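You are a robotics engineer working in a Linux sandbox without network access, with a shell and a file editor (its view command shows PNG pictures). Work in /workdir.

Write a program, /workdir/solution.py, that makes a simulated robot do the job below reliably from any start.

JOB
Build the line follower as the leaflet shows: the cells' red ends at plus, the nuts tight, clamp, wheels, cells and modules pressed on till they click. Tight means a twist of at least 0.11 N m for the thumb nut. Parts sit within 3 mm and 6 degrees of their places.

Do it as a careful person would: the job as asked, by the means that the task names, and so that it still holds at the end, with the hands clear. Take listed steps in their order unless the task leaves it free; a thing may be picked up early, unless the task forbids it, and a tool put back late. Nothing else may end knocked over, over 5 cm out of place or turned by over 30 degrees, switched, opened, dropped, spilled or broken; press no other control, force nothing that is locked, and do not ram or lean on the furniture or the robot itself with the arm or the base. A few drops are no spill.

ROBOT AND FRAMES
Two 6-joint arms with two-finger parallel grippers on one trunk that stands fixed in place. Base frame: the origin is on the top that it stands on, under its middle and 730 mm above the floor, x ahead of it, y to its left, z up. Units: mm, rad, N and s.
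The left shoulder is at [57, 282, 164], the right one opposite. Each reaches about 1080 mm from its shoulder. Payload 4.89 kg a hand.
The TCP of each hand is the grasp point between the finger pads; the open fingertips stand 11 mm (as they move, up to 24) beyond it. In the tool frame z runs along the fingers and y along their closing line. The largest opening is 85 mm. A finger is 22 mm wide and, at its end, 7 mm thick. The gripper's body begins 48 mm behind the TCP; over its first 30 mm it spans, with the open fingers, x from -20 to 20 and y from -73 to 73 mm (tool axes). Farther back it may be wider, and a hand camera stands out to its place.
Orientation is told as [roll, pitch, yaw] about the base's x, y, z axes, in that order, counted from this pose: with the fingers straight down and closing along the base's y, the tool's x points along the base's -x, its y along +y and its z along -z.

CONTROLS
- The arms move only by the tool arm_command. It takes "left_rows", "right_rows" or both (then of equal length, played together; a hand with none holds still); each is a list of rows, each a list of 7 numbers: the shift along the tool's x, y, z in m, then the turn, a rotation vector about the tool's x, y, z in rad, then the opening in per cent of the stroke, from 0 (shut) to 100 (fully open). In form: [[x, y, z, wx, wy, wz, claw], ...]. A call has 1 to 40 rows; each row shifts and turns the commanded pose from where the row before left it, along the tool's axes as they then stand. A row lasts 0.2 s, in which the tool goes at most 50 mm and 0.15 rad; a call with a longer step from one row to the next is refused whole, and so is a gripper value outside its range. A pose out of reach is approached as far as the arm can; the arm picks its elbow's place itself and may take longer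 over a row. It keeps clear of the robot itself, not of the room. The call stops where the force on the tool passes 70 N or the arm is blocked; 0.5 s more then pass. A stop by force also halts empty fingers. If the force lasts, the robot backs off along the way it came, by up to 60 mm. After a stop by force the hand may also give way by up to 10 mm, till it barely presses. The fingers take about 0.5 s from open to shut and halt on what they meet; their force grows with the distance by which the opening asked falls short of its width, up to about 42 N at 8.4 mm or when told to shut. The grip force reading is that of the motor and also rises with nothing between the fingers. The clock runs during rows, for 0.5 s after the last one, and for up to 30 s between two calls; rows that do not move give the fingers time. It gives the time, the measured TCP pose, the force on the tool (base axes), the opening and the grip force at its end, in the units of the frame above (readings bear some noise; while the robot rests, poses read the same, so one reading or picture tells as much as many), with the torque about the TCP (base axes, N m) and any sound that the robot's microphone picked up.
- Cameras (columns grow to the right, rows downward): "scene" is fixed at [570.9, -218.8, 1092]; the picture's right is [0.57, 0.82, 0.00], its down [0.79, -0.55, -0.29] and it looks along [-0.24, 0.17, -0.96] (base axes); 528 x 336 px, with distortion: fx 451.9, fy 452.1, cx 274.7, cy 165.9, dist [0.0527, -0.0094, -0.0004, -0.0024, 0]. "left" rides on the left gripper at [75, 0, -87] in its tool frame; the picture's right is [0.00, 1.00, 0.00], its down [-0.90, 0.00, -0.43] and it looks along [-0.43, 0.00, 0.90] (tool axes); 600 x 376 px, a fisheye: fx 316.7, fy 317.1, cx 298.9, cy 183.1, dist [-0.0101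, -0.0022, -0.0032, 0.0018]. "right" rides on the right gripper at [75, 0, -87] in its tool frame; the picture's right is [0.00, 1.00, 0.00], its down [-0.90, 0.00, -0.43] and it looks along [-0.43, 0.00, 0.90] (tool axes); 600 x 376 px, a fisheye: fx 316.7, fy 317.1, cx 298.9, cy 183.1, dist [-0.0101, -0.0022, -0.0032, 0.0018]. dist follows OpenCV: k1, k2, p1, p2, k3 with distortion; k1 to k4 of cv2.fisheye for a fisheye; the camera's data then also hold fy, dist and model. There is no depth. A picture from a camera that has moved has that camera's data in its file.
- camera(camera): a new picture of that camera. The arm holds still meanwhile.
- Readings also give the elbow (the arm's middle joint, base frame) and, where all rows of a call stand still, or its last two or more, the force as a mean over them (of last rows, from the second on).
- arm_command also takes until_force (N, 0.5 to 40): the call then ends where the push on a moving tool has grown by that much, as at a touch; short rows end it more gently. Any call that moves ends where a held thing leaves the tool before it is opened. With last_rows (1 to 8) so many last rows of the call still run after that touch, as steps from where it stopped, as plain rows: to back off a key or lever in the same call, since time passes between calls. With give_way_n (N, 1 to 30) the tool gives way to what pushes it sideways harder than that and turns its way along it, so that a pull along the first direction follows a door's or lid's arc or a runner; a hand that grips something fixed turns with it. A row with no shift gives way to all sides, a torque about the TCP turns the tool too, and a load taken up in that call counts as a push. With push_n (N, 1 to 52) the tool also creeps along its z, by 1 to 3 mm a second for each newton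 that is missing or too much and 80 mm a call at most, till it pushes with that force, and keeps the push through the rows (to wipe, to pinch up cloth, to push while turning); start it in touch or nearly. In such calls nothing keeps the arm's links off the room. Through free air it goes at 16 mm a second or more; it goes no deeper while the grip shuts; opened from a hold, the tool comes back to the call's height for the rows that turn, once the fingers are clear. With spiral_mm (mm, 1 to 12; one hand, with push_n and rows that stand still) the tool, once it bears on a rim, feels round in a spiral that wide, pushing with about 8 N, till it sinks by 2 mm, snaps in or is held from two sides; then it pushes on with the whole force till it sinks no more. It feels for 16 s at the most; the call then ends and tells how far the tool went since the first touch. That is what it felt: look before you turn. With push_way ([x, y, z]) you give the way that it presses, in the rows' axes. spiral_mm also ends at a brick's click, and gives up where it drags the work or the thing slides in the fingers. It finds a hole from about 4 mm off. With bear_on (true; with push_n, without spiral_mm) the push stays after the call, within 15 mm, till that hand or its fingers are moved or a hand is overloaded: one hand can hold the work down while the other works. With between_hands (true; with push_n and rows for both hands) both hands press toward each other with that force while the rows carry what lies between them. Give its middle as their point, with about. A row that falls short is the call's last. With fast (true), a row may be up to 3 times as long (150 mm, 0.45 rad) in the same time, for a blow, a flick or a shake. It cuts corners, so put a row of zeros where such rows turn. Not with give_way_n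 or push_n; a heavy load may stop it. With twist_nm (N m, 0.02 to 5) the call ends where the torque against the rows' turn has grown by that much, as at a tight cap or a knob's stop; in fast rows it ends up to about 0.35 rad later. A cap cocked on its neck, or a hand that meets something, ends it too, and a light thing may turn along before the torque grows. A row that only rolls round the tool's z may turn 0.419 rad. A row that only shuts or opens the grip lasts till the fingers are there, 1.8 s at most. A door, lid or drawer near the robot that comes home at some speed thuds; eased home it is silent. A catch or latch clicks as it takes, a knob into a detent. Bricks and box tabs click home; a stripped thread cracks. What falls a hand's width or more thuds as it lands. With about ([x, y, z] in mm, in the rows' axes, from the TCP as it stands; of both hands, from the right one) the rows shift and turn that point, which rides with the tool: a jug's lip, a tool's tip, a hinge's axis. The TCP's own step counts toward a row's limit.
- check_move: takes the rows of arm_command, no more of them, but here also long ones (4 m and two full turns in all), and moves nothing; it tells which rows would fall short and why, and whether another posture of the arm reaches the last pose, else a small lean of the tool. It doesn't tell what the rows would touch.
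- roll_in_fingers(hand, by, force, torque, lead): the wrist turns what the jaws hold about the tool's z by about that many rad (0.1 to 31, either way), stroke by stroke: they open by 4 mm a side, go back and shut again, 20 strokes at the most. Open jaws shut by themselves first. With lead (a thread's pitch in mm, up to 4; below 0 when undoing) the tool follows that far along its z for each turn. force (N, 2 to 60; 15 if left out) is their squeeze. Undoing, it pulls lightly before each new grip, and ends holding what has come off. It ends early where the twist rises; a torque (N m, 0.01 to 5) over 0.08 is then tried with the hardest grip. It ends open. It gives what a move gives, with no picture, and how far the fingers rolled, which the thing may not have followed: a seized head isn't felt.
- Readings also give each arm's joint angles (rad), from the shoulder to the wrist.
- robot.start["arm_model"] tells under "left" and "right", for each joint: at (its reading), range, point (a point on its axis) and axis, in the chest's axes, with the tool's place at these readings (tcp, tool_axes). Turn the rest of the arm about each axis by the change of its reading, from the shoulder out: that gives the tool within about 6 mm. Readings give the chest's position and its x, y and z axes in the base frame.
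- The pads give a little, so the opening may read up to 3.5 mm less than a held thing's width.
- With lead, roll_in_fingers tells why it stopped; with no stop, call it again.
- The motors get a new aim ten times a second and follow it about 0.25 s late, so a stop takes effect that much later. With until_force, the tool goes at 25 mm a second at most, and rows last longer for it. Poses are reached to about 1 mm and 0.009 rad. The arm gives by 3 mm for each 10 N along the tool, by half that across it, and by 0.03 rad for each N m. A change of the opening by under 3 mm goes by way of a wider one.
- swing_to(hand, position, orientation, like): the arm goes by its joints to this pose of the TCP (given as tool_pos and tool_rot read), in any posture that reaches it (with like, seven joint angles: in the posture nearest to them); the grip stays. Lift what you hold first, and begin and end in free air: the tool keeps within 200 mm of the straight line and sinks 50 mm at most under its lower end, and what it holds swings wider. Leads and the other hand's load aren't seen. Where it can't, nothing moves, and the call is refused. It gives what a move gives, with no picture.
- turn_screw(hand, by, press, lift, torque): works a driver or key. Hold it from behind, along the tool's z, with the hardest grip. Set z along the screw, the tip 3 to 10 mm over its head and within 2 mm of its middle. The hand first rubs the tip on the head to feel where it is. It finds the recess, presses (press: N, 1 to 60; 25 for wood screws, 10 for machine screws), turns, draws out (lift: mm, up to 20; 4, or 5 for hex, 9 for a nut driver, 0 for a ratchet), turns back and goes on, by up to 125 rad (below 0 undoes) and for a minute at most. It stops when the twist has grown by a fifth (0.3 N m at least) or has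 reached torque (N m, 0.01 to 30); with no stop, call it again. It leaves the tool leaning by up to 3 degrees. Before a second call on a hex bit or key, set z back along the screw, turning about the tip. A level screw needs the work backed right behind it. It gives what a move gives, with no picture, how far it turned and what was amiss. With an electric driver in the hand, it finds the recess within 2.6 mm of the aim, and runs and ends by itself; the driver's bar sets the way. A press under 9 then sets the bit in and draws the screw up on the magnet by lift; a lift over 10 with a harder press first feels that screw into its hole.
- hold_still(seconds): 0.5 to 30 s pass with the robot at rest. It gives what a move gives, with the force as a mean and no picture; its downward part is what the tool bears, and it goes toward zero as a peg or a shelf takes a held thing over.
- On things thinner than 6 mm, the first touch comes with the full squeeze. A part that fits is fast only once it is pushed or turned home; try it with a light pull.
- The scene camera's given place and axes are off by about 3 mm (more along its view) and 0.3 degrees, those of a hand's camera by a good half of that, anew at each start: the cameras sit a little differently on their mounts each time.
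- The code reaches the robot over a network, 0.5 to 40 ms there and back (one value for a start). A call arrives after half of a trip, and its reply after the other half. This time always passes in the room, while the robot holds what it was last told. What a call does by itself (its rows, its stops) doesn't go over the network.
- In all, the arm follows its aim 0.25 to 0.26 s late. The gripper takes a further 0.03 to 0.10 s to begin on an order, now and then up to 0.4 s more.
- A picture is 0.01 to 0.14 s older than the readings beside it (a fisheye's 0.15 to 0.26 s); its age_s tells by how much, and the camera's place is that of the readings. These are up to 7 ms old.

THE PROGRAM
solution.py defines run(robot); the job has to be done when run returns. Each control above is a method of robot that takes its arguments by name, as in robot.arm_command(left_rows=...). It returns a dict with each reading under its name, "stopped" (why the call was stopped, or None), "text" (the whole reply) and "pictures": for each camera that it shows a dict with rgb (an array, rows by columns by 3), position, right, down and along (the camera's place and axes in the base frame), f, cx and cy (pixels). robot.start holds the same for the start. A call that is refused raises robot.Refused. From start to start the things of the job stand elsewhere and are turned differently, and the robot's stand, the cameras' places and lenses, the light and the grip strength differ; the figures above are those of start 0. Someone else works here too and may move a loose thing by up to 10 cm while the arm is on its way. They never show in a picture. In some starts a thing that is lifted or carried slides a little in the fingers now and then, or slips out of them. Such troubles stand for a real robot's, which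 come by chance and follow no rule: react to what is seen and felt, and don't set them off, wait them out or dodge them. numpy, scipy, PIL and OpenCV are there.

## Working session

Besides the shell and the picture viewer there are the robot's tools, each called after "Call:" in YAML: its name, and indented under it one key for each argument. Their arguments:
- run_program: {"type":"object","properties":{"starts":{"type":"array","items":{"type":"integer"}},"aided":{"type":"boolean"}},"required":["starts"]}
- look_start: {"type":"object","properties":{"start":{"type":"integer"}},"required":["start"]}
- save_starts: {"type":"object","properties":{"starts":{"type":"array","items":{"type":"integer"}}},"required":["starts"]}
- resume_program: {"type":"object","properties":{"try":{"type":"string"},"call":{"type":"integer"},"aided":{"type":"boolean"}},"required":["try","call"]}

Start 0 reads:
t: 0.0
left_tool_pos: [383.8, 282.1, 271.9]
left_tool_rot: [0.0, -0.501, 0.0]
left_force: [0.7, -0.2, 0.3]
left_torque: [0.0, 0.01, 0.04]
left_gripper_width: 85.4
left_grip_force: 0.0
left_joint angles: [0.019, -0.674, 0.0, 2.398, 2.224, 1.58, 0.017]
left_elbow: [-207.9, 417.4, 494.5]
right_tool_pos: [653.4, -282.0, 272.3]
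right_tool_rot: [0.0, 0.0, 0.0]
right_force: [0.2, 0.2, -0.4]
right_torque: [-0.01, 0.0, -0.03]
right_gripper_width: 85.2
right_grip_force: 0.1
right_joint angles: [0.007, 0.255, 0.0, 1.471, 1.726, 1.571, 0.007]
right_elbow: [166.0, -412.9, 577.3]
chest position: [0.0, 0.2, 164.0]
chest axes: [[1.0, 0.0, 0.0], [0.0, 1.0, 0.0], [0.0, 0.0, 1.0]]
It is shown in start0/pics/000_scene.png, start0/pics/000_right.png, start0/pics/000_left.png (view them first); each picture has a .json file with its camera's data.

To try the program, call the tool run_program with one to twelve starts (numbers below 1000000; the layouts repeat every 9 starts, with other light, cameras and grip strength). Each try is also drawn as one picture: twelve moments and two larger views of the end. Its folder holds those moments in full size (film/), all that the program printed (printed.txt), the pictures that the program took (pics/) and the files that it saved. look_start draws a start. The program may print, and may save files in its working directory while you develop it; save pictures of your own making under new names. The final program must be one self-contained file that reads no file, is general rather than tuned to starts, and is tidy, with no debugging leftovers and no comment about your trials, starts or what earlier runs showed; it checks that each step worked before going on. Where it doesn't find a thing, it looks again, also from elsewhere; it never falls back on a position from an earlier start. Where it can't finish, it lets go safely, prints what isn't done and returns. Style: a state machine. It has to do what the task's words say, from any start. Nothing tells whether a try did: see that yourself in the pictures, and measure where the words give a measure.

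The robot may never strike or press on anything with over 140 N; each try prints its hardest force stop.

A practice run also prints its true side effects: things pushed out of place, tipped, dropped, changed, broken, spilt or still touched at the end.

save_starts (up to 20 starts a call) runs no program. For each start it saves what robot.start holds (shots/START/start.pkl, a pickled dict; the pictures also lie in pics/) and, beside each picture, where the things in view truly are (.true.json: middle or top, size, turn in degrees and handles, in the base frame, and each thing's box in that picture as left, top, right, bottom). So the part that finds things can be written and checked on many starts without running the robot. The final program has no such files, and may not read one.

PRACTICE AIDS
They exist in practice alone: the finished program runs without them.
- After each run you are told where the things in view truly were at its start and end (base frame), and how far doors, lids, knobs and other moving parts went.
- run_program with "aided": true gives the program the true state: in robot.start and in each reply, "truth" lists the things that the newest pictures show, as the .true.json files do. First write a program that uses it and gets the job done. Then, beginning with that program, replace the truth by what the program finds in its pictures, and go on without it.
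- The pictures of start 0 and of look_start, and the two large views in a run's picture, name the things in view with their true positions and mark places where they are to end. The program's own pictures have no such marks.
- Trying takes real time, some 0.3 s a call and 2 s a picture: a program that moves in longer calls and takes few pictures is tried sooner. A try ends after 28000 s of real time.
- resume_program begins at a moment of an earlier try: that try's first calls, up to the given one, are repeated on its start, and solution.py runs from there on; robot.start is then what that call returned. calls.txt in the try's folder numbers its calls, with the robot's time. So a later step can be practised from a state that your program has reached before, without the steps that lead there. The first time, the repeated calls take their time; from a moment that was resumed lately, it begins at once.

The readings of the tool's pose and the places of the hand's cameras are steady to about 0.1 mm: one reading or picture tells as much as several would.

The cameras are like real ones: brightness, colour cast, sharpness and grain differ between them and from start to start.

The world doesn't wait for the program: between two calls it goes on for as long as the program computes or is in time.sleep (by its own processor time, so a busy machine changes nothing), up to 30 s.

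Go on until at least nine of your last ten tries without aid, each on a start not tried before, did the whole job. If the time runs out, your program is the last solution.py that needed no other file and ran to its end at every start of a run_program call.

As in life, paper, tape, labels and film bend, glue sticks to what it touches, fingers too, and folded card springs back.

```bash
cd /workdir; ls -laR . | head -50; nproc; free -g; python3 -V; python3 -c "import cv2, scipy, numpy; print(cv2.__version__, scipy.__version__, numpy.__version__)"
```

```text
.:
total 16
drwxr-xr-x  4 agent agent 4096 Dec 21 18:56 .
drwxr-xr-x 22 root  root  4096 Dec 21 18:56 ..
drwxr-xr-x  2 agent agent 4096 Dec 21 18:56 pics
drwxr-xr-x  3 agent agent 4096 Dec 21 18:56 start0

./pics:
total 8
drwxr-xr-x 2 agent agent 4096 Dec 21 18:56 .
drwxr-xr-x 4 agent agent 4096 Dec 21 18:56 ..

./start0:
total 12
drwxr-xr-x 3 agent agent 4096 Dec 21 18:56 .
drwxr-xr-x 4 agent agent 4096 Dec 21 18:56 ..
drwxr-xr-x 2 agent agent 4096 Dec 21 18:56 pics

./start0/pics:
total 896
drwxr-xr-x 2 agent agent   4096 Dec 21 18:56 .
drwxr-xr-x 3 agent agent   4096 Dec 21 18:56 ..
-rw-r--r-- 1 agent agent    269 Jan  1  1970 000_left.json
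-rw-r--r-- 1 agent agent 320123 Jan  1  1970 000_left.png
-rw-r--r-- 1 agent agent    272 Jan  1  1970 000_right.json
-rw-r--r-- 1 agent agent 292693 Jan  1  1970 000_right.png
-rw-r--r-- 1 agent agent    275 Jan  1  1970 000_scene.json
-rw-r--r-- 1 agent agent 276789 Jan  1  1970 000_scene.png
2
               total        used        free      shared  buff/cache   available
Mem:               3           0           3           0           0           3
Swap:              0           0           0
Python 3.13.15
4.12.0 1.16.1 2.3.5
```

View /workdir/start0/pics/000_scene.png

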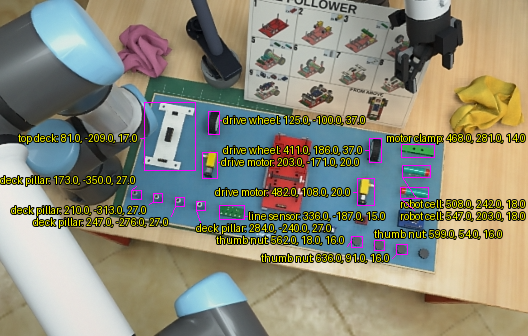

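View /workdir/start0/pics/000_right.png

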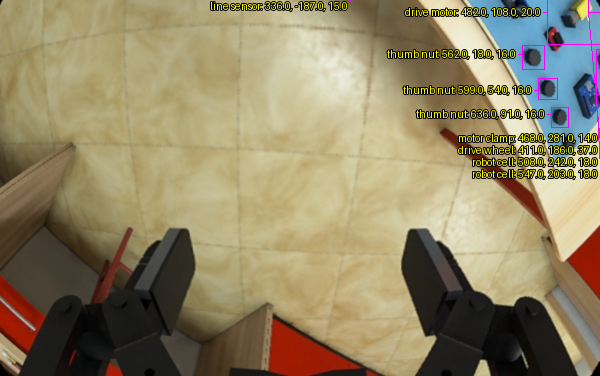

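View /workdir/start0/pics/000_left.png

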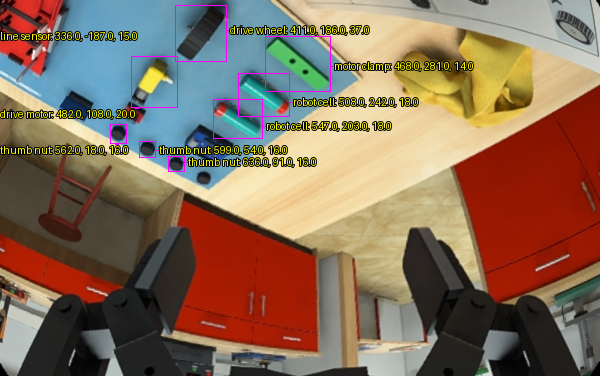

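Call:
save_starts:
  starts: [0,1,2,3,4,5,6,7,8,9,10,11,12,13,14,15,16,17]

```text
shots/0: start.pkl, pics/000_scene.true.json, pics/000_right.true.json, pics/000_left.true.json
shots/1: start.pkl, pics/000_scene.true.json, pics/000_right.true.json, pics/000_left.true.json
shots/2: start.pkl, pics/000_scene.true.json, pics/000_right.true.json, pics/000_left.true.json
shots/3: start.pkl, pics/000_scene.true.json, pics/000_right.true.json, pics/000_left.true.json
shots/4: start.pkl, pics/000_scene.true.json, pics/000_right.true.json, pics/000_left.true.json
shots/5: start.pkl, pics/000_scene.true.json, pics/000_right.true.json, pics/000_left.true.json
shots/6: start.pkl, pics/000_scene.true.json, pics/000_right.true.json, pics/000_left.true.json
shots/7: start.pkl, pics/000_scene.true.json, pics/000_right.true.json, pics/000_left.true.json
shots/8: start.pkl, pics/000_scene.true.json, pics/000_right.true.json, pics/000_left.true.json
shots/9: start.pkl, pics/000_scene.true.json, pics/000_right.true.json, pics/000_left.true.json
shots/10: start.pkl, pics/000_scene.true.json, pics/000_right.true.json, pics/000_left.true.json
shots/11: start.pkl, pics/000_scene.true.json, pics/000_right.true.json, pics/000_left.true.json
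shots/12: start.pkl, pics/000_scene.true.json, pics/000_right.true.json, pics/000_left.true.json
shots/13: start.pkl, pics/000_scene.true.json, pics/000_right.true.json, pics/000_left.true.json
shots/14: start.pkl, pics/000_scene.true.json, pics/000_right.true.json, pics/000_left.true.json
shots/15: start.pkl, pics/000_scene.true.json, pics/000_right.true.json, pics/000_left.true.json
shots/16: start.pkl, pics/000_scene.true.json, pics/000_right.true.json, pics/000_left.true.json
shots/17: start.pkl, pics/000_scene.true.json, pics/000_right.true.json, pics/000_left.true.json
```

```bash
cd /workdir; cat start0/pics/*.json; ls -R . | head -60
```

```text
{"position": [276.3, 281.9, 312.8], "right": [0.0009, 1.0, -0.0018], "down": [0.5869, 0.0009, 0.8096], "along": [0.8096, -0.0018, -0.5869], "f": 316.7, "cx": 298.9, "cy": 183.1, "fy": 317.1, "dist": [-0.0101, -0.0022, -0.0032, 0.0018], "model": "fisheye", "age_s": 0.2}{"position": [577.2, -281.8, 360.2], "right": [0.001, 1.0, -0.0018], "down": [0.9035, -0.0002, 0.4286], "along": [0.4286, -0.0021, -0.9035], "f": 316.7, "cx": 298.9, "cy": 183.1, "fy": 317.1, "dist": [-0.0101, -0.0022, -0.0032, 0.0018], "model": "fisheye", "age_s": 0.188}{"position": [570.9, -218.8, 1092.0], "right": [0.5702, 0.8215, 0.0], "down": [0.7851, -0.545, -0.2943], "along": [-0.2417, 0.1678, -0.9557], "f": 451.9, "cx": 274.7, "cy": 165.9, "fy": 452.1, "dist": [0.0527, -0.0094, -0.0004, -0.0024, 0], "model": "radial", "age_s": 0.072}.:
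pics
shots
start0

./pics:

./shots:
0
1
10
11
12
13
14
15
16
17
2
3
4
5
6
7
8
9

./shots/0:
pics
start.pkl

./shots/0/pics:
000_left.json
000_left.png
000_left.true.json
000_right.json
000_right.png
000_right.true.json
000_scene.json
000_scene.png
000_scene.true.json

./shots/1:
pics
start.pkl

./shots/1/pics:
000_left.json
000_left.png
000_left.true.json
000_right.json
000_right.png
000_right.true.json
000_scene.json
000_scene.png
000_scene.true.json

./shots/10:
pics
start.pkl
```

```bash
cd /workdir; cat shots/0/pics/000_scene.true.json; echo; python3 -c "
import pickle
d=pickle.load(open('shots/0/start.pkl','rb'))
for k,v in d.items():
    if k=='pictures':
        for c,p in v.items(): print(c,{a:(b if a!='rgb' else b.shape) for a,b in p.items()})
    else: print(k,v)
"
```

```text
{"time_s": 0.0, "things": [{"name": "drive motor", "centre": [203.0, -171.0, 20.0], "size": [61.0, 22.0, 34.0], "yaw": 135.0, "tilt": 90, "foot_top_z": [9.0, 31.0], "box": [202, 152, 217, 178]}, {"name": "drive motor", "centre": [482.0, 108.0, 20.0], "size": [61.0, 22.0, 34.0], "yaw": 135.0, "tilt": 90, "foot_top_z": [9.0, 31.0], "box": [357, 178, 374, 205]}, {"name": "top deck", "centre": [81.0, -209.0, 17.0], "size": [90.0, 168.0, 15.0], "yaw": 45.0, "tilt": 0, "foot_top_z": [9.0, 24.0], "box": [144, 102, 195, 170]}, {"name": "deck pillar", "centre": [173.0, -350.0, 27.0], "size": [14.0, 14.0, 36.0], "yaw": 45.0, "tilt": 0, "foot_top_z": [9.0, 45.0], "box": [131, 190, 141, 199]}, {"name": "deck pillar", "centre": [210.0, -313.0, 27.0], "size": [14.0, 14.0, 36.0], "yaw": 45.0, "tilt": 0, "foot_top_z": [9.0, 45.0], "box": [153, 193, 162, 202]}, {"name": "deck pillar", "centre": [247.0, -276.0, 27.0], "size": [14.0, 14.0, 36.0], "yaw": 45.0, "tilt": 0, "foot_top_z": [9.0, 45.0], "box":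 [175, 197, 184, 206]}, {"name": "deck pillar", "centre": [284.0, -240.0, 27.0], "size": [14.0, 14.0, 36.0], "yaw": 45.0, "tilt": 0, "foot_top_z": [9.0, 45.0], "box": [196, 201, 205, 210]}, {"name": "motor clamp", "centre": [468.0, 281.0, 14.0], "size": [80.0, 18.0, 10.0], "yaw": 45.0, "tilt": 0, "foot_top_z": [9.0, 19.0], "box": [401, 144, 434, 157]}, {"name": "drive wheel", "centre": [125.0, -100.0, 37.0], "size": [56.0, 56.0, 18.0], "yaw": 135.0, "tilt": 87, "foot_top_z": [8.0, 66.0], "box": [208, 111, 219, 134]}, {"name": "drive wheel", "centre": [411.0, 186.0, 37.0], "size": [56.0, 56.0, 18.0], "yaw": 135.0, "tilt": 87, "foot_top_z": [8.0, 66.0], "box": [369, 138, 381, 162]}, {"name": "robot cell", "centre": [508.0, 242.0, 18.0], "size": [65.0, 18.0, 18.0], "yaw": 45.0, "tilt": 0, "foot_top_z": [9.0, 27.0], "box": [402, 165, 430, 177]}, {"name": "robot cell", "centre": [547.0, 203.0, 18.0], "size": [65.0, 18.0, 18.0], "yaw": -135.0, "tilt": 0, "foot_top_z": [9.0, 27.0], "box": [400, 187, 428, 198]}, {"name": "line sensor", "centre": [336.0, -187.0, 15.0], "size": [56.0, 24.0, 13.0], "yaw": 45.0, "tilt": 0, "foot_top_z": [9.0, 22.0], "box": [219, 205, 244, 219]}, {"name": "thumb nut", "centre": [562.0, 18.0, 16.0], "size": [23.0, 23.0, 14.0], "yaw": 45.0, "tilt": 0, "foot_top_z": [9.0, 23.0], "box": [351, 236, 362, 247]}, {"name": "thumb nut", "centre": [599.0, 54.0, 16.0], "size": [23.0, 23.0, 14.0], "yaw": 45.0, "tilt": 0, "foot_top_z": [9.0, 23.0], "box": [374, 240, 384, 250]}, {"name": "thumb nut", "centre": [636.0, 91.0, 16.0], "size": [23.0, 23.0, 14.0], "yaw": 45.0, "tilt": 0, "foot_top_z": [9.0, 23.0], "box": [396, 244, 407, 254]}]}
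stopped None
text t: 0.0
left_tool_pos: [383.8, 282.1, 271.9]
left_tool_rot: [0.0, -0.501, 0.0]
left_force: [0.7, -0.2, 0.3]
left_torque: [0.0, 0.01, 0.04]
left_gripper_width: 85.4
left_grip_force: 0.0
left_joint angles: [0.019, -0.674, 0.0, 2.398, 2.224, 1.58, 0.017]
left_elbow: [-207.9, 417.4, 494.5]
right_tool_pos: [653.4, -282.0, 272.3]
right_tool_rot: [0.0, 0.0, 0.0]
right_force: [0.2, 0.2, -0.4]
right_torque: [-0.01, 0.0, -0.03]
right_gripper_width: 85.2
right_grip_force: 0.1
right_joint angles: [0.007, 0.255, 0.0, 1.471, 1.726, 1.571, 0.007]
right_elbow: [166.0, -412.9, 577.3]
chest position: [0.0, 0.2, 164.0]
chest axes: [[1.0, 0.0, 0.0], [0.0, 1.0, 0.0], [0.0, 0.0, 1.0]]
t 0.0
left_tool_pos [383.8, 282.1, 271.9]
left_tool_rot [0.0, -0.501, 0.0]
left_force [0.7, -0.2, 0.3]
left_torque [0.0, 0.01, 0.04]
left_gripper_width 85.4
left_grip_force 0.0
left_joint angles [0.019, -0.674, 0.0, 2.398, 2.224, 1.58, 0.017]
left_elbow [-207.9, 417.4, 494.5]
right_tool_pos [653.4, -282.0, 272.3]
right_tool_rot [0.0, 0.0, 0.0]
right_force [0.2, 0.2, -0.4]
right_torque [-0.01, 0.0, -0.03]
right_gripper_width 85.2
right_grip_force 0.1
right_joint angles [0.007, 0.255, 0.0, 1.471, 1.726, 1.571, 0.007]
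right_elbow [166.0, -412.9, 577.3]
chest position [0.0, 0.2, 164.0]
chest axes [[1.0, 0.0, 0.0], [0.0, 1.0, 0.0], [0.0, 0.0, 1.0]]
scene {'position': array([ 570.9, -218.8, 1092. ]), 'right': array([0.5702, 0.8215, 0.    ]), 'down': array([ 0.7851, -0.545 , -0.2943]), 'along': array([-0.2417,  0.1678, -0.9557]), 'f': 451.9, 'cx': 274.7, 'cy': 165.9, 'fy': 452.1, 'dist': array([ 0.0527, -0.0094, -0.0004, -0.0024,  0.    ]), 'model': 'radial', 'age_s': 0.072, 'rgb': (336, 528, 3)}
right {'position': array([ 577.2, -281.8,  360.2]), 'right': array([ 0.001 ,  1.    , -0.0018]), 'down': array([ 9.035e-01, -2.000e-04,  4.286e-01]), 'along': array([ 0.4286, -0.0021, -0.9035]), 'f': 316.7, 'cx': 298.9, 'cy': 183.1, 'fy': 317.1, 'dist': array([-0.0101, -0.0022, -0.0032,  0.0018]), 'model': 'fisheye', 'age_s': 0.188, 'rgb': (376, 600, 3)}
left {'position': array([276.3, 281.9, 312.8]), 'right': array([ 9.0e-04,  1.0e+00, -1.8e-03]), 'down': array([0.5869, 0.0009, 0.8096]), 'along': array([ 0.8096, -0.0018, -0.5869]), 'f': 316.7, 'cx': 298.9, 'cy': 183.1, 'fy': 317.1, 'dist': array([-0.0101, -0.0022, -0.0032,  0.0018]), 'model': 'fisheye', 'age_s': 0.2, 'rgb': (376, 600, 3)}
arm_model {'left': {'at': [0.01902, -0.673, 0.0, 2.39721, 2.22442, 1.58005, 0.01676], 'range': [[-2.96706, 2.96706], [-1.65806, 1.95477], [0.0, 0.0], [0.03491, 2.86234], [-1.15192, 4.76475], [-2.96706, 2.96706], [-3.05433, 3.05433]], 'point': [[60.0, 420.0, 0.0], [57.4, 282.0, 0.0], [57.4, 282.0, 0.0], [-205.0, 418.1, 332.4], [182.3, 410.7, 272.4], [179.9, 283.7, 272.4], [315.6, 282.0, 232.7]], 'axis': [[0.0, 0.0, -1.0], [0.0191, 0.9998, 0.0], [0.0, 0.0, 0.0], [0.0191, 0.9998, 0.0], [-0.0191, -0.9998, 0.0], [0.8774, -0.0167, 0.4795], [-0.4796, 0.0, 0.8775]], 'slides': [False, False, False, False, False, False,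 False], 'tcp': [383.7, 282.0, 108.0], 'tool_axes': [[-0.8775, 0.0, -0.4796], [0.0, 1.0, 0.0], [0.4796, 0.0, -0.8775]]}, 'right': {'at': [0.00663, 0.25464, 0.0, 1.47184, 1.72631, 1.57062, 0.00663], 'range': [[-2.96706, 2.96706], [-1.65806, 1.95477], [0.0, 0.0], [0.03491, 2.86234], [-1.15192, 4.76475], [-2.96706, 2.96706], [-3.05433, 3.05433]], 'point': [[60.0, -420.0, 0.0], [59.1, -282.0, 0.0], [59.1, -282.0, 0.0], [167.0, -412.3, 411.3], [554.2, -409.7, 350.5], [553.4, -282.7, 350.5], [653.4, -282.0, 250.5]], 'axis': [[0.0, 0.0, 1.0], [-0.0067, 1.0, 0.0], [0.0, 0.0, 0.0], [-0.0067, 1.0, 0.0], [0.0067, -1.0, 0.0], [-1.0, -0.0067, 0.0002], [-0.0002, 0.0002, -1.0]], 'slides': [False, False, False, False, False, False, False], 'tcp': [653.3, -282.0, 108.5], 'tool_axes': [[-1.0, -0.0002, 0.0002], [-0.0002, 1.0, 0.0002], [-0.0002, 0.0002, -1.0]]}}
```

```bash
cd /workdir; mkdir -p v; python3 -c "
import cv2, numpy as np
ims=[cv2.imread(f'shots/{i}/pics/000_scene.png') for i in range(9)]
cv2.imwrite('v/all.png',np.vstack([np.hstack(ims[i*3:i*3+3]) for i in range(3)]))
cv2.imwrite('v/s0.png',cv2.resize(ims[0],None,fx=3,fy=3,interpolation=cv2.INTER_CUBIC))
"
```

```text
(no output)
```

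View /workdir/v/all.png

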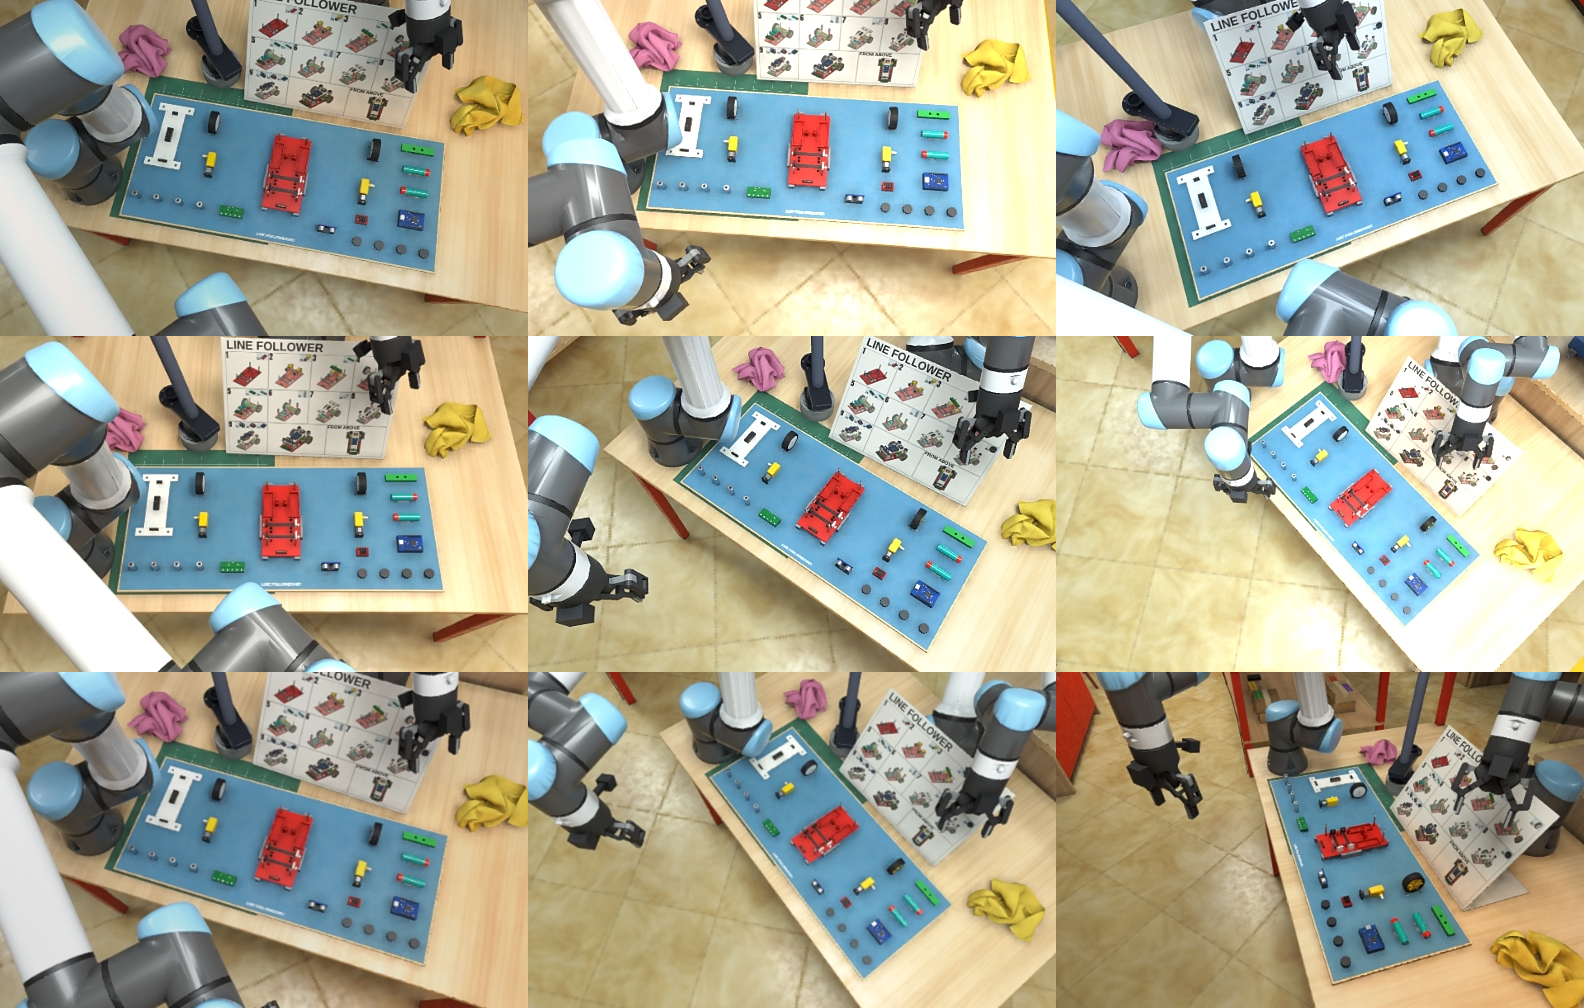

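View /workdir/v/s0.png

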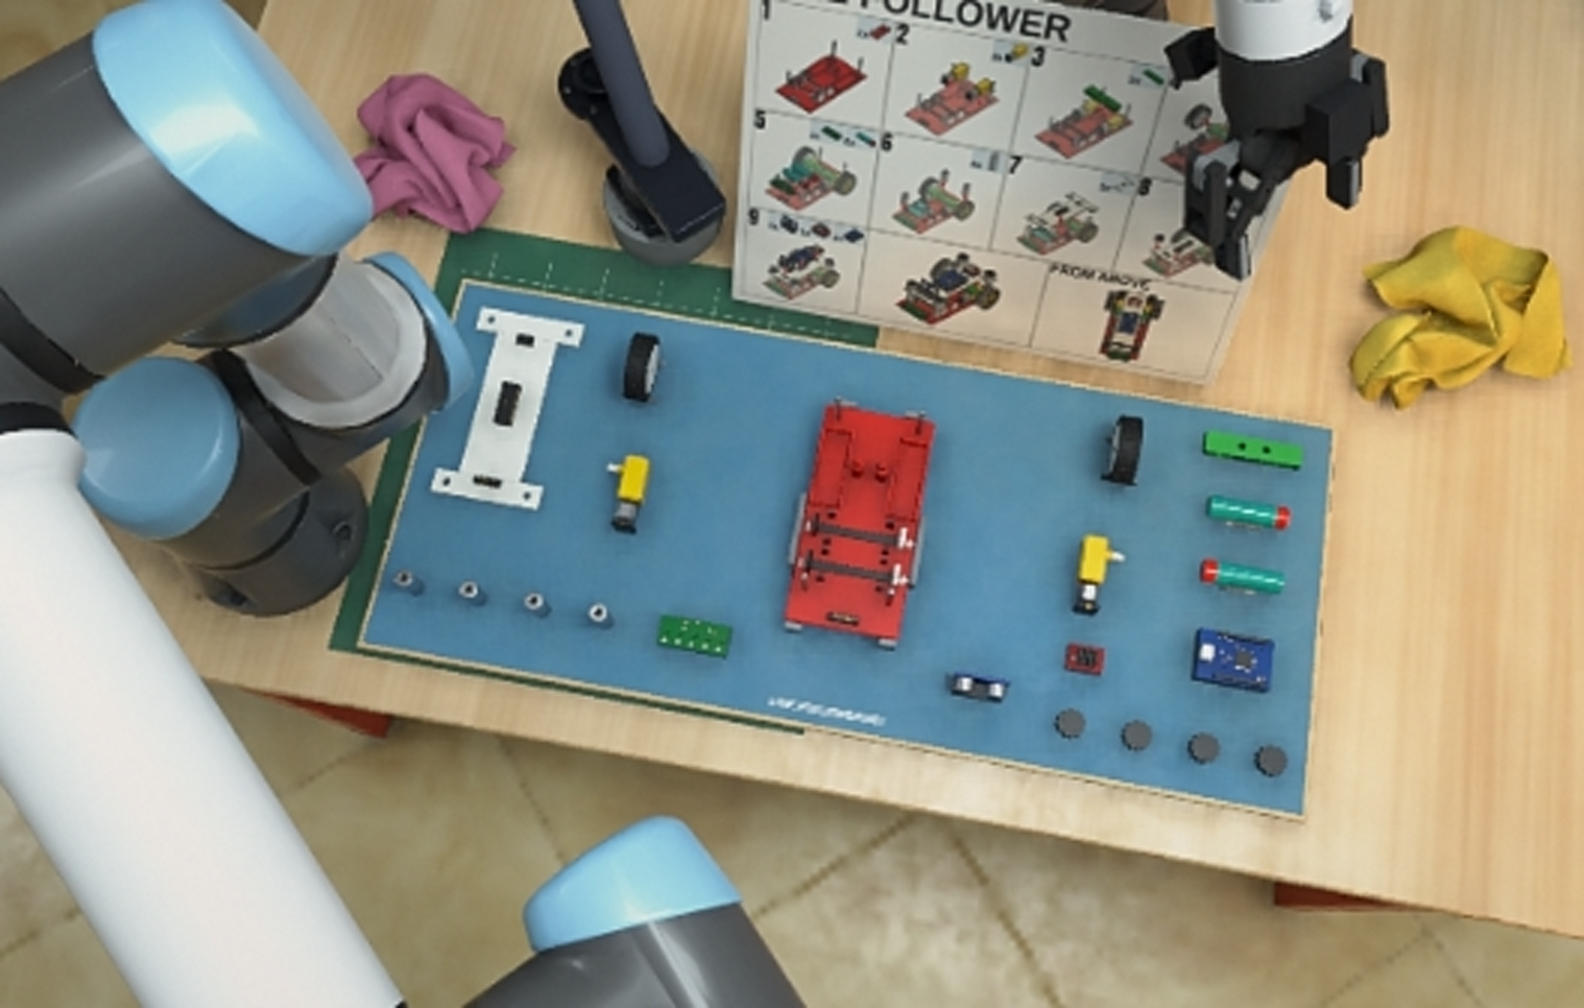

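```bash
cd /workdir; python3 -c "
import json,pickle,numpy as np
for s in range(18):
    d=pickle.load(open(f'shots/{s}/start.pkl','rb'))
    print('---',s,d['left_tool_pos'],d['left_tool_rot'],d['right_tool_pos'],d['right_tool_rot'],d['chest position'], d['pictures']['scene']['position'], d['pictures']['scene']['f'], d['pictures']['left']['f'],d['pictures']['left']['rgb'].shape,d['pictures']['scene']['rgb'].shape)
    seen={}
    for c in ['scene','left','right']:
        for t in json.load(open(f'shots/{s}/pics/000_{c}.true.json'))['things']:
            seen[(t['name'],tuple(t['centre']))]=t
    if s<10:
      for k,t in seen.items():
        x,y,z=t['centre']; u=(x+y)/2**.5; v=(-x+y)/2**.5
        print('   ',t['name'],t['centre'],'uv %.0f %.0f'%(u,v),t['yaw'],t['tilt'],t['size'],{a:b for a,b in t.items() if a not in ('name','centre','yaw','tilt','size','box','foot_top_z')})
"
```

```text
--- 0 [383.8, 282.1, 271.9] [0.0, -0.501, 0.0] [653.4, -282.0, 272.3] [0.0, 0.0, 0.0] [0.0, 0.2, 164.0] [ 570.9 -218.8 1092. ] 451.9 316.7 (376, 600, 3) (336, 528, 3)
    drive motor [203.0, -171.0, 20.0] uv 23 -264 135.0 90 [61.0, 22.0, 34.0] {}
    drive motor [482.0, 108.0, 20.0] uv 417 -264 135.0 90 [61.0, 22.0, 34.0] {}
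    top deck [81.0, -209.0, 17.0] uv -91 -205 45.0 0 [90.0, 168.0, 15.0] {}
    deck pillar [173.0, -350.0, 27.0] uv -125 -370 45.0 0 [14.0, 14.0, 36.0] {}
    deck pillar [210.0, -313.0, 27.0] uv -73 -370 45.0 0 [14.0, 14.0, 36.0] {}
    deck pillar [247.0, -276.0, 27.0] uv -21 -370 45.0 0 [14.0, 14.0, 36.0] {}
    deck pillar [284.0, -240.0, 27.0] uv 31 -371 45.0 0 [14.0, 14.0, 36.0] {}
    motor clamp [468.0, 281.0, 14.0] uv 530 -132 45.0 0 [80.0, 18.0, 10.0] {}
    drive wheel [125.0, -100.0, 37.0] uv 18 -159 135.0 87 [56.0, 56.0, 18.0] {}
    drive wheel [411.0, 186.0, 37.0] uv 422 -159 135.0 87 [56.0, 56.0, 18.0] {}
    robot cell [508.0, 242.0, 18.0] uv 530 -188 45.0 0 [65.0, 18.0, 18.0] {}
    robot cell [547.0, 203.0, 18.0] uv 530 -243 -135.0 0 [65.0, 18.0, 18.0] {}
    line sensor [336.0, -187.0, 15.0] uv 105 -370 45.0 0 [56.0, 24.0, 13.0] {}
    thumb nut [562.0, 18.0, 16.0] uv 410 -385 45.0 0 [23.0, 23.0, 14.0] {}
    thumb nut [599.0, 54.0, 16.0] uv 462 -385 45.0 0 [23.0, 23.0, 14.0] {}
    thumb nut [636.0, 91.0, 16.0] uv 514 -385 45.0 0 [23.0, 23.0, 14.0] {}
--- 1 [383.7, 281.8, 272.0] [0.0, -0.501, 0.0] [446.5, -416.9, 298.8] [0.0, 0.0, 0.0] [-0.1, -0.1, 163.9] [ 613.7 -292.8 1045.7] 438.1 316.7 (376, 600, 3) (336, 528, 3)
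    drive motor [203.0, -171.0, 20.0] uv 23 -264 135.0 90 [61.0, 22.0, 34.0] {}
    drive motor [482.0, 108.0, 20.0] uv 417 -264 135.0 90 [61.0, 22.0, 34.0] {}
    top deck [81.0, -209.0, 17.0] uv -91 -205 45.0 0 [90.0, 168.0, 15.0] {}
    deck pillar [173.0, -350.0, 27.0] uv -125 -370 45.0 0 [14.0, 14.0, 36.0] {}
    deck pillar [210.0, -313.0, 27.0] uv -73 -370 45.0 0 [14.0, 14.0, 36.0] {}
    deck pillar [247.0, -276.0, 27.0] uv -21 -370 45.0 0 [14.0, 14.0, 36.0] {}
    deck pillar [284.0, -240.0, 27.0] uv 31 -371 45.0 0 [14.0, 14.0, 36.0] {}
    motor clamp [468.0, 281.0, 14.0] uv 530 -132 45.0 0 [80.0, 18.0, 10.0] {}
    drive wheel [125.0, -100.0, 37.0] uv 18 -159 135.0 87 [56.0, 56.0, 18.0] {}
    drive wheel [411.0, 186.0, 37.0] uv 422 -159 135.0 87 [56.0, 56.0, 18.0] {}
    robot cell [508.0, 242.0, 18.0] uv 530 -188 45.0 0 [65.0, 18.0, 18.0] {}
    robot cell [547.0, 203.0, 18.0] uv 530 -243 -135.0 0 [65.0, 18.0, 18.0] {}
    line sensor [336.0, -187.0, 15.0] uv 105 -370 45.0 0 [56.0, 24.0, 13.0] {}
    thumb nut [562.0, 18.0, 16.0] uv 410 -385 45.0 0 [23.0, 23.0, 14.0] {}
    thumb nut [599.0, 54.0, 16.0] uv 462 -385 45.0 0 [23.0, 23.0, 14.0] {}
    thumb nut [636.0, 91.0, 16.0] uv 514 -385 45.0 0 [23.0, 23.0, 14.0] {}
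--- 2 [373.6, 201.8, 271.9] [-0.134, -0.483, 0.033] [653.4, -282.1, 272.4] [0.0, 0.0, 0.0] [-0.0, 0.2, 163.9] [ 576.1 -337.1 1054.3] 451.9 316.7 (376, 600, 3) (336, 528, 3)
    drive motor [274.0, -100.0, 20.0] uv 123 -264 135.0 90 [61.0, 22.0, 34.0] {}
    drive motor [553.0, 179.0, 20.0] uv 518 -264 135.0 90 [61.0, 22.0, 34.0] {}
    top deck [152.0, -138.0, 17.0] uv 10 -205 45.0 0 [90.0, 168.0, 15.0] {}
    deck pillar [244.0, -279.0, 27.0] uv -25 -370 45.0 0 [14.0, 14.0, 36.0] {}
    deck pillar [281.0, -243.0, 27.0] uv 27 -371 45.0 0 [14.0, 14.0, 36.0] {}
    deck pillar [317.0, -206.0, 27.0] uv 78 -370 45.0 0 [14.0, 14.0, 36.0] {}
    deck pillar [354.0, -169.0, 27.0] uv 131 -370 45.0 0 [14.0, 14.0, 36.0] {}
    motor clamp [539.0, 352.0, 14.0] uv 630 -132 45.0 0 [80.0, 18.0, 10.0] {}
    drive wheel [196.0, -30.0, 37.0] uv 117 -160 135.0 87 [56.0, 56.0, 18.0] {}
    drive wheel [482.0, 257.0, 37.0] uv 523 -159 135.0 87 [56.0, 56.0, 18.0] {}
    robot cell [578.0, 313.0, 18.0] uv 630 -187 45.0 0 [65.0, 18.0, 18.0] {}
    robot cell [617.0, 274.0, 18.0] uv 630 -243 -135.0 0 [65.0, 18.0, 18.0] {}
    line sensor [407.0, -117.0, 15.0] uv 205 -371 45.0 0 [56.0, 24.0, 13.0] {}
    thumb nut [633.0, 88.0, 16.0] uv 510 -385 45.0 0 [23.0, 23.0, 14.0] {}
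    thumb nut [670.0, 125.0, 16.0] uv 562 -385 45.0 0 [23.0, 23.0, 14.0] {}
    thumb nut [706.0, 162.0, 16.0] uv 614 -385 45.0 0 [23.0, 23.0, 14.0] {}
--- 3 [383.5, 282.1, 272.1] [0.0, -0.501, 0.0] [653.3, -282.0, 272.4] [0.0, 0.0, 0.0] [0.0, 0.0, 164.0] [ 618.6 -325.  1056.5] 451.9 316.7 (376, 600, 3) (336, 528, 3)
    drive motor [203.0, -171.0, 20.0] uv 23 -264 135.0 90 [61.0, 22.0, 34.0] {}
    drive motor [482.0, 108.0, 20.0] uv 417 -264 135.0 90 [61.0, 22.0, 34.0] {}
    top deck [81.0, -209.0, 17.0] uv -91 -205 45.0 0 [90.0, 168.0, 15.0] {}
    deck pillar [173.0, -350.0, 27.0] uv -125 -370 45.0 0 [14.0, 14.0, 36.0] {}
    deck pillar [210.0, -313.0, 27.0] uv -73 -370 45.0 0 [14.0, 14.0, 36.0] {}
    deck pillar [247.0, -276.0, 27.0] uv -21 -370 45.0 0 [14.0, 14.0, 36.0] {}
    deck pillar [284.0, -240.0, 27.0] uv 31 -371 45.0 0 [14.0, 14.0, 36.0] {}
    motor clamp [468.0, 281.0, 14.0] uv 530 -132 45.0 0 [80.0, 18.0, 10.0] {}
    drive wheel [125.0, -100.0, 37.0] uv 18 -159 135.0 87 [56.0, 56.0, 18.0] {}
    drive wheel [411.0, 186.0, 37.0] uv 422 -159 135.0 87 [56.0, 56.0, 18.0] {}
    robot cell [508.0, 242.0, 18.0] uv 530 -188 45.0 0 [65.0, 18.0, 18.0] {}
    robot cell [547.0, 203.0, 18.0] uv 530 -243 -135.0 0 [65.0, 18.0, 18.0] {}
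    line sensor [336.0, -187.0, 15.0] uv 105 -370 45.0 0 [56.0, 24.0, 13.0] {}
    thumb nut [562.0, 18.0, 16.0] uv 410 -385 45.0 0 [23.0, 23.0, 14.0] {}
    thumb nut [599.0, 54.0, 16.0] uv 462 -385 45.0 0 [23.0, 23.0, 14.0] {}
    thumb nut [636.0, 91.0, 16.0] uv 514 -385 45.0 0 [23.0, 23.0, 14.0] {}
--- 4 [383.6, 281.9, 271.9] [0.0, -0.501, 0.0] [582.0, -453.7, 358.3] [0.0, 0.0, 0.0] [0.1, 0.1, 164.2] [ 786.4 -174.5 1054. ] 430.7 316.7 (376, 600, 3) (336, 528, 3)
    drive motor [203.0, -171.0, 20.0] uv 23 -264 135.0 90 [61.0, 22.0, 34.0] {}
    drive motor [482.0, 108.0, 20.0] uv 417 -264 135.0 90 [61.0, 22.0, 34.0] {}
    top deck [81.0, -209.0, 17.0] uv -91 -205 45.0 0 [90.0, 168.0, 15.0] {}
    deck pillar [173.0, -350.0, 27.0] uv -125 -370 45.0 0 [14.0, 14.0, 36.0] {}
    deck pillar [210.0, -313.0, 27.0] uv -73 -370 45.0 0 [14.0, 14.0, 36.0] {}
    deck pillar [247.0, -276.0, 27.0] uv -21 -370 45.0 0 [14.0, 14.0, 36.0] {}
    deck pillar [284.0, -240.0, 27.0] uv 31 -371 45.0 0 [14.0, 14.0, 36.0] {}
    motor clamp [468.0, 281.0, 14.0] uv 530 -132 45.0 0 [80.0, 18.0, 10.0] {}
    drive wheel [125.0, -100.0, 37.0] uv 18 -159 135.0 87 [56.0, 56.0, 18.0] {}
    drive wheel [411.0, 186.0, 37.0] uv 422 -159 135.0 87 [56.0, 56.0, 18.0] {}
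    robot cell [508.0, 242.0, 18.0] uv 530 -188 45.0 0 [65.0, 18.0, 18.0] {}
    robot cell [547.0, 203.0, 18.0] uv 530 -243 -135.0 0 [65.0, 18.0, 18.0] {}
    line sensor [336.0, -187.0, 15.0] uv 105 -370 45.0 0 [56.0, 24.0, 13.0] {}
    thumb nut [562.0, 18.0, 16.0] uv 410 -385 45.0 0 [23.0, 23.0, 14.0] {}
    thumb nut [599.0, 54.0, 16.0] uv 462 -385 45.0 0 [23.0, 23.0, 14.0] {}
    thumb nut [636.0, 91.0, 16.0] uv 514 -385 45.0 0 [23.0, 23.0, 14.0] {}
--- 5 [383.6, 282.0, 283.2] [0.0, -0.501, 0.0] [500.5, -253.3, 283.1] [0.0, 0.0, 0.0] [0.0, 0.1, 164.0] [ 862.7  -24.  1387.2] 451.9 316.7 (376, 600, 3) (336, 528, 3)
    drive motor [274.0, -100.0, 20.0] uv 123 -264 135.0 90 [61.0, 22.0, 34.0] {}
    drive motor [553.0, 179.0, 20.0] uv 518 -264 135.0 90 [61.0, 22.0, 34.0] {}
    top deck [152.0, -138.0, 17.0] uv 10 -205 45.0 0 [90.0, 168.0, 15.0] {}
    deck pillar [244.0, -279.0, 27.0] uv -25 -370 45.0 0 [14.0, 14.0, 36.0] {}
    deck pillar [281.0, -243.0, 27.0] uv 27 -371 45.0 0 [14.0, 14.0, 36.0] {}
    deck pillar [317.0, -206.0, 27.0] uv 78 -370 45.0 0 [14.0, 14.0, 36.0] {}
    deck pillar [354.0, -169.0, 27.0] uv 131 -370 45.0 0 [14.0, 14.0, 36.0] {}
    motor clamp [539.0, 352.0, 14.0] uv 630 -132 45.0 0 [80.0, 18.0, 10.0] {}
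    drive wheel [196.0, -30.0, 37.0] uv 117 -160 135.0 87 [56.0, 56.0, 18.0] {}
    drive wheel [482.0, 257.0, 37.0] uv 523 -159 135.0 87 [56.0, 56.0, 18.0] {}
    robot cell [578.0, 313.0, 18.0] uv 630 -187 45.0 0 [65.0, 18.0, 18.0] {}
    robot cell [617.0, 274.0, 18.0] uv 630 -243 -135.0 0 [65.0, 18.0, 18.0] {}
    line sensor [407.0, -117.0, 15.0] uv 205 -371 45.0 0 [56.0, 24.0, 13.0] {}
    thumb nut [633.0, 88.0, 16.0] uv 510 -385 45.0 0 [23.0, 23.0, 14.0] {}
    thumb nut [670.0, 125.0, 16.0] uv 562 -385 45.0 0 [23.0, 23.0, 14.0] {}
    thumb nut [706.0, 162.0, 16.0] uv 614 -385 45.0 0 [23.0, 23.0, 14.0] {}
--- 6 [383.6, 281.9, 271.9] [0.0, -0.501, 0.0] [653.4, -282.0, 272.3] [0.0, 0.0, 0.0] [0.1, -0.0, 164.0] [ 661.  -218.3 1064.2] 451.9 316.7 (376, 600, 3) (336, 528, 3)
    drive motor [203.0, -171.0, 20.0] uv 23 -264 135.0 90 [61.0, 22.0, 34.0] {}
    drive motor [482.0, 108.0, 20.0] uv 417 -264 135.0 90 [61.0, 22.0, 34.0] {}
    top deck [81.0, -209.0, 17.0] uv -91 -205 45.0 0 [90.0, 168.0, 15.0] {}
    deck pillar [173.0, -350.0, 27.0] uv -125 -370 45.0 0 [14.0, 14.0, 36.0] {}
    deck pillar [210.0, -313.0, 27.0] uv -73 -370 45.0 0 [14.0, 14.0, 36.0] {}
    deck pillar [247.0, -276.0, 27.0] uv -21 -370 45.0 0 [14.0, 14.0, 36.0] {}
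    deck pillar [284.0, -240.0, 27.0] uv 31 -371 45.0 0 [14.0, 14.0, 36.0] {}
    motor clamp [468.0, 281.0, 14.0] uv 530 -132 45.0 0 [80.0, 18.0, 10.0] {}
    drive wheel [125.0, -100.0, 37.0] uv 18 -159 135.0 87 [56.0, 56.0, 18.0] {}
    drive wheel [411.0, 186.0, 37.0] uv 422 -159 135.0 87 [56.0, 56.0, 18.0] {}
    robot cell [508.0, 242.0, 18.0] uv 530 -188 45.0 0 [65.0, 18.0, 18.0] {}
    robot cell [547.0, 203.0, 18.0] uv 530 -243 -135.0 0 [65.0, 18.0, 18.0] {}
    line sensor [336.0, -187.0, 15.0] uv 105 -370 45.0 0 [56.0, 24.0, 13.0] {}
    thumb nut [562.0, 18.0, 16.0] uv 410 -385 45.0 0 [23.0, 23.0, 14.0] {}
    thumb nut [599.0, 54.0, 16.0] uv 462 -385 45.0 0 [23.0, 23.0, 14.0] {}
    thumb nut [636.0, 91.0, 16.0] uv 514 -385 45.0 0 [23.0, 23.0, 14.0] {}
--- 7 [383.7, 282.0, 272.2] [0.0, -0.501, 0.0] [526.4, -461.7, 303.6] [0.0, 0.0, 0.0] [-0.1, -0.2, 164.1] [ 761.   -34.8 1055.4] 373.9 316.7 (376, 600, 3) (336, 528, 3)
    drive motor [203.0, -171.0, 20.0] uv 23 -264 135.0 90 [61.0, 22.0, 34.0] {}
    drive motor [482.0, 108.0, 20.0] uv 417 -264 135.0 90 [61.0, 22.0, 34.0] {}
    top deck [81.0, -209.0, 17.0] uv -91 -205 45.0 0 [90.0, 168.0, 15.0] {}
    deck pillar [173.0, -350.0, 27.0] uv -125 -370 45.0 0 [14.0, 14.0, 36.0] {}
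    deck pillar [210.0, -313.0, 27.0] uv -73 -370 45.0 0 [14.0, 14.0, 36.0] {}
    deck pillar [247.0, -276.0, 27.0] uv -21 -370 45.0 0 [14.0, 14.0, 36.0] {}
    deck pillar [284.0, -240.0, 27.0] uv 31 -371 45.0 0 [14.0, 14.0, 36.0] {}
    motor clamp [468.0, 281.0, 14.0] uv 530 -132 45.0 0 [80.0, 18.0, 10.0] {}
    drive wheel [125.0, -100.0, 37.0] uv 18 -159 135.0 87 [56.0, 56.0, 18.0] {}
    drive wheel [411.0, 186.0, 37.0] uv 422 -159 135.0 87 [56.0, 56.0, 18.0] {}
    robot cell [508.0, 242.0, 18.0] uv 530 -188 45.0 0 [65.0, 18.0, 18.0] {}
    robot cell [547.0, 203.0, 18.0] uv 530 -243 -135.0 0 [65.0, 18.0, 18.0] {}
    line sensor [336.0, -187.0, 15.0] uv 105 -370 45.0 0 [56.0, 24.0, 13.0] {}
    thumb nut [562.0, 18.0, 16.0] uv 410 -385 45.0 0 [23.0, 23.0, 14.0] {}
    thumb nut [599.0, 54.0, 16.0] uv 462 -385 45.0 0 [23.0, 23.0, 14.0] {}
    thumb nut [636.0, 91.0, 16.0] uv 514 -385 45.0 0 [23.0, 23.0, 14.0] {}
--- 8 [383.7, 282.1, 271.9] [0.0, -0.501, 0.0] [653.3, -282.1, 272.5] [0.0, 0.0, 0.0] [0.0, 0.0, 164.0] [1032.7  282.   753.5] 369.0 316.7 (376, 600, 3) (336, 528, 3)
    drive motor [203.0, -171.0, 20.0] uv 23 -264 135.0 90 [61.0, 22.0, 34.0] {}
    drive motor [482.0, 108.0, 20.0] uv 417 -264 135.0 90 [61.0, 22.0, 34.0] {}
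    top deck [81.0, -209.0, 17.0] uv -91 -205 45.0 0 [90.0, 168.0, 15.0] {}
    deck pillar [173.0, -350.0, 27.0] uv -125 -370 45.0 0 [14.0, 14.0, 36.0] {}
    deck pillar [210.0, -313.0, 27.0] uv -73 -370 45.0 0 [14.0, 14.0, 36.0] {}
    deck pillar [247.0, -276.0, 27.0] uv -21 -370 45.0 0 [14.0, 14.0, 36.0] {}
    deck pillar [284.0, -240.0, 27.0] uv 31 -371 45.0 0 [14.0, 14.0, 36.0] {}
    motor clamp [468.0, 281.0, 14.0] uv 530 -132 45.0 0 [80.0, 18.0, 10.0] {}
    drive wheel [125.0, -100.0, 37.0] uv 18 -159 135.0 87 [56.0, 56.0, 18.0] {}
    drive wheel [411.0, 186.0, 37.0] uv 422 -159 135.0 87 [56.0, 56.0, 18.0] {}
    robot cell [508.0, 242.0, 18.0] uv 530 -188 45.0 0 [65.0, 18.0, 18.0] {}
    robot cell [547.0, 203.0, 18.0] uv 530 -243 -135.0 0 [65.0, 18.0, 18.0] {}
    line sensor [336.0, -187.0, 15.0] uv 105 -370 45.0 0 [56.0, 24.0, 13.0] {}
    thumb nut [562.0, 18.0, 16.0] uv 410 -385 45.0 0 [23.0, 23.0, 14.0] {}
    thumb nut [599.0, 54.0, 16.0] uv 462 -385 45.0 0 [23.0, 23.0, 14.0] {}
    thumb nut [636.0, 91.0, 16.0] uv 514 -385 45.0 0 [23.0, 23.0, 14.0] {}
--- 9 [383.8, 282.0, 271.9] [0.0, -0.501, 0.0] [653.1, -282.0, 272.4] [0.0, 0.0, 0.0] [-0.0, -0.0, 164.2] [ 680.   -36.8 1071.2] 370.3 316.7 (376, 600, 3) (336, 528, 3)
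    drive motor [203.0, -171.0, 20.0] uv 23 -264 135.0 90 [61.0, 22.0, 34.0] {}
    drive motor [482.0, 108.0, 20.0] uv 417 -264 135.0 90 [61.0, 22.0, 34.0] {}
    top deck [81.0, -209.0, 17.0] uv -91 -205 45.0 0 [90.0, 168.0, 15.0] {}
    deck pillar [173.0, -350.0, 27.0] uv -125 -370 45.0 0 [14.0, 14.0, 36.0] {}
    deck pillar [210.0, -313.0, 27.0] uv -73 -370 45.0 0 [14.0, 14.0, 36.0] {}
    deck pillar [247.0, -276.0, 27.0] uv -21 -370 45.0 0 [14.0, 14.0, 36.0] {}
    deck pillar [284.0, -240.0, 27.0] uv 31 -371 45.0 0 [14.0, 14.0, 36.0] {}
    motor clamp [468.0, 281.0, 14.0] uv 530 -132 45.0 0 [80.0, 18.0, 10.0] {}
    drive wheel [125.0, -100.0, 37.0] uv 18 -159 135.0 87 [56.0, 56.0, 18.0] {}
    drive wheel [411.0, 186.0, 37.0] uv 422 -159 135.0 87 [56.0, 56.0, 18.0] {}
    robot cell [508.0, 242.0, 18.0] uv 530 -188 45.0 0 [65.0, 18.0, 18.0] {}
    robot cell [547.0, 203.0, 18.0] uv 530 -243 -135.0 0 [65.0, 18.0, 18.0] {}
    line sensor [336.0, -187.0, 15.0] uv 105 -370 45.0 0 [56.0, 24.0, 13.0] {}
    thumb nut [562.0, 18.0, 16.0] uv 410 -385 45.0 0 [23.0, 23.0, 14.0] {}
    thumb nut [599.0, 54.0, 16.0] uv 462 -385 45.0 0 [23.0, 23.0, 14.0] {}
    thumb nut [636.0, 91.0, 16.0] uv 514 -385 45.0 0 [23.0, 23.0, 14.0] {}
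--- 10 [383.8, 282.0, 278.8] [0.0, -0.499, 0.0] [626.3, -505.7, 279.1] [0.0, 0.0, 0.0] [0.0, 0.1, 164.1] [ 665.7  -93.9 1123.6] 410.6 316.7 (376, 600, 3) (336, 528, 3)
--- 11 [373.5, 201.6, 272.0] [-0.134, -0.483, 0.033] [653.3, -282.0, 272.4] [0.0, 0.0, 0.0] [0.1, 0.1, 164.1] [ 583.2 -185.2 1093.4] 385.4 316.7 (376, 600, 3) (336, 528, 3)
--- 12 [383.7, 282.0, 272.0] [0.0, -0.501, 0.0] [653.2, -282.1, 272.2] [0.0, 0.0, 0.0] [0.1, -0.1, 164.0] [ 542.3 -222.3 1091.7] 451.9 316.7 (376, 600, 3) (336, 528, 3)
--- 13 [383.9, 282.2, 272.1] [0.0, -0.501, 0.0] [509.2, -391.5, 269.9] [0.0, 0.0, 0.0] [0.1, -0.2, 164.0] [ 638.1 -167.8 1064.6] 451.9 316.7 (376, 600, 3) (336, 528, 3)
--- 14 [383.7, 282.0, 272.0] [0.0, -0.501, 0.0] [664.6, -342.6, 298.1] [0.0, 0.0, 0.0] [0.2, 0.1, 164.1] [ 806.   -20.2 1073.3] 384.7 316.7 (376, 600, 3) (336, 528, 3)
--- 15 [383.7, 282.2, 271.8] [0.0, -0.501, 0.0] [653.4, -281.7, 272.4] [0.0, 0.0, 0.0] [-0.1, -0.0, 163.9] [ 664.6 -180.2 1067.5] 451.9 316.7 (376, 600, 3) (336, 528, 3)
--- 16 [383.9, 282.0, 274.1] [0.0, -0.501, 0.0] [512.5, -420.3, 274.0] [0.0, 0.0, 0.0] [-0.1, -0.1, 163.8] [ 619.  -121.7 1087.1] 451.9 316.7 (376, 600, 3) (336, 528, 3)
--- 17 [383.8, 282.0, 272.1] [0.0, -0.501, 0.0] [653.3, -281.8, 272.3] [0.0, 0.0, 0.0] [-0.0, 0.0, 163.9] [ 740.  -175.9 1050.1] 451.9 316.7 (376, 600, 3) (336, 528, 3)
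```

Call:
look_start:
  start: 4

```text
t: 0.0
left_tool_pos: [383.6, 281.9, 271.9]
left_tool_rot: [0.0, -0.501, 0.0]
left_force: [0.1, 0.4, 0.6]
left_torque: [0.0, 0.04, 0.02]
left_gripper_width: 85.3
left_grip_force: 0.0
left_joint angles: [0.019, -0.674, 0.0, 2.398, 2.224, 1.58, 0.017]
left_elbow: [-204.8, 420.1, 495.8]
right_tool_pos: [582.0, -453.7, 358.3]
right_tool_rot: [0.0, 0.0, 0.0]
right_force: [0.1, 0.2, -0.8]
right_torque: [0.0, 0.01, 0.03]
right_gripper_width: 85.2
right_grip_force: 0.0
right_joint angles: [-0.323, 0.033, 0.0, 1.508, 1.541, 1.571, -0.323]
right_elbow: [78.4, -419.3, 587.9]
chest position: [0.1, 0.1, 164.2]
chest axes: [[1.0, 0.0, 0.0], [0.0, 1.0, 0.0], [0.0, 0.0, 1.0]]
pictures: runs/002_start4/pics/000_scene.png, runs/002_start4/pics/000_right.png, runs/002_start4/pics/000_left.png
```

```bash
cd /workdir; python3 -c "
import cv2, numpy as np
im=cv2.imread('runs/002_start4/pics/000_scene.png')
cv2.imwrite('v/a.png',cv2.resize(im,None,fx=2.5,fy=2.5,interpolation=cv2.INTER_CUBIC))
ims=[cv2.imread(f'shots/{i}/pics/000_scene.png') for i in range(9,18)]
cv2.imwrite('v/all.png',np.vstack([np.hstack(ims[i*3:i*3+3]) for i in range(3)]))
"; ls -R runs
```

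```text
runs:
002_start4

runs/002_start4:
pics

runs/002_start4/pics:
000_left.json
000_left.png
000_right.json
000_right.png
000_scene.json
000_scene.png
```

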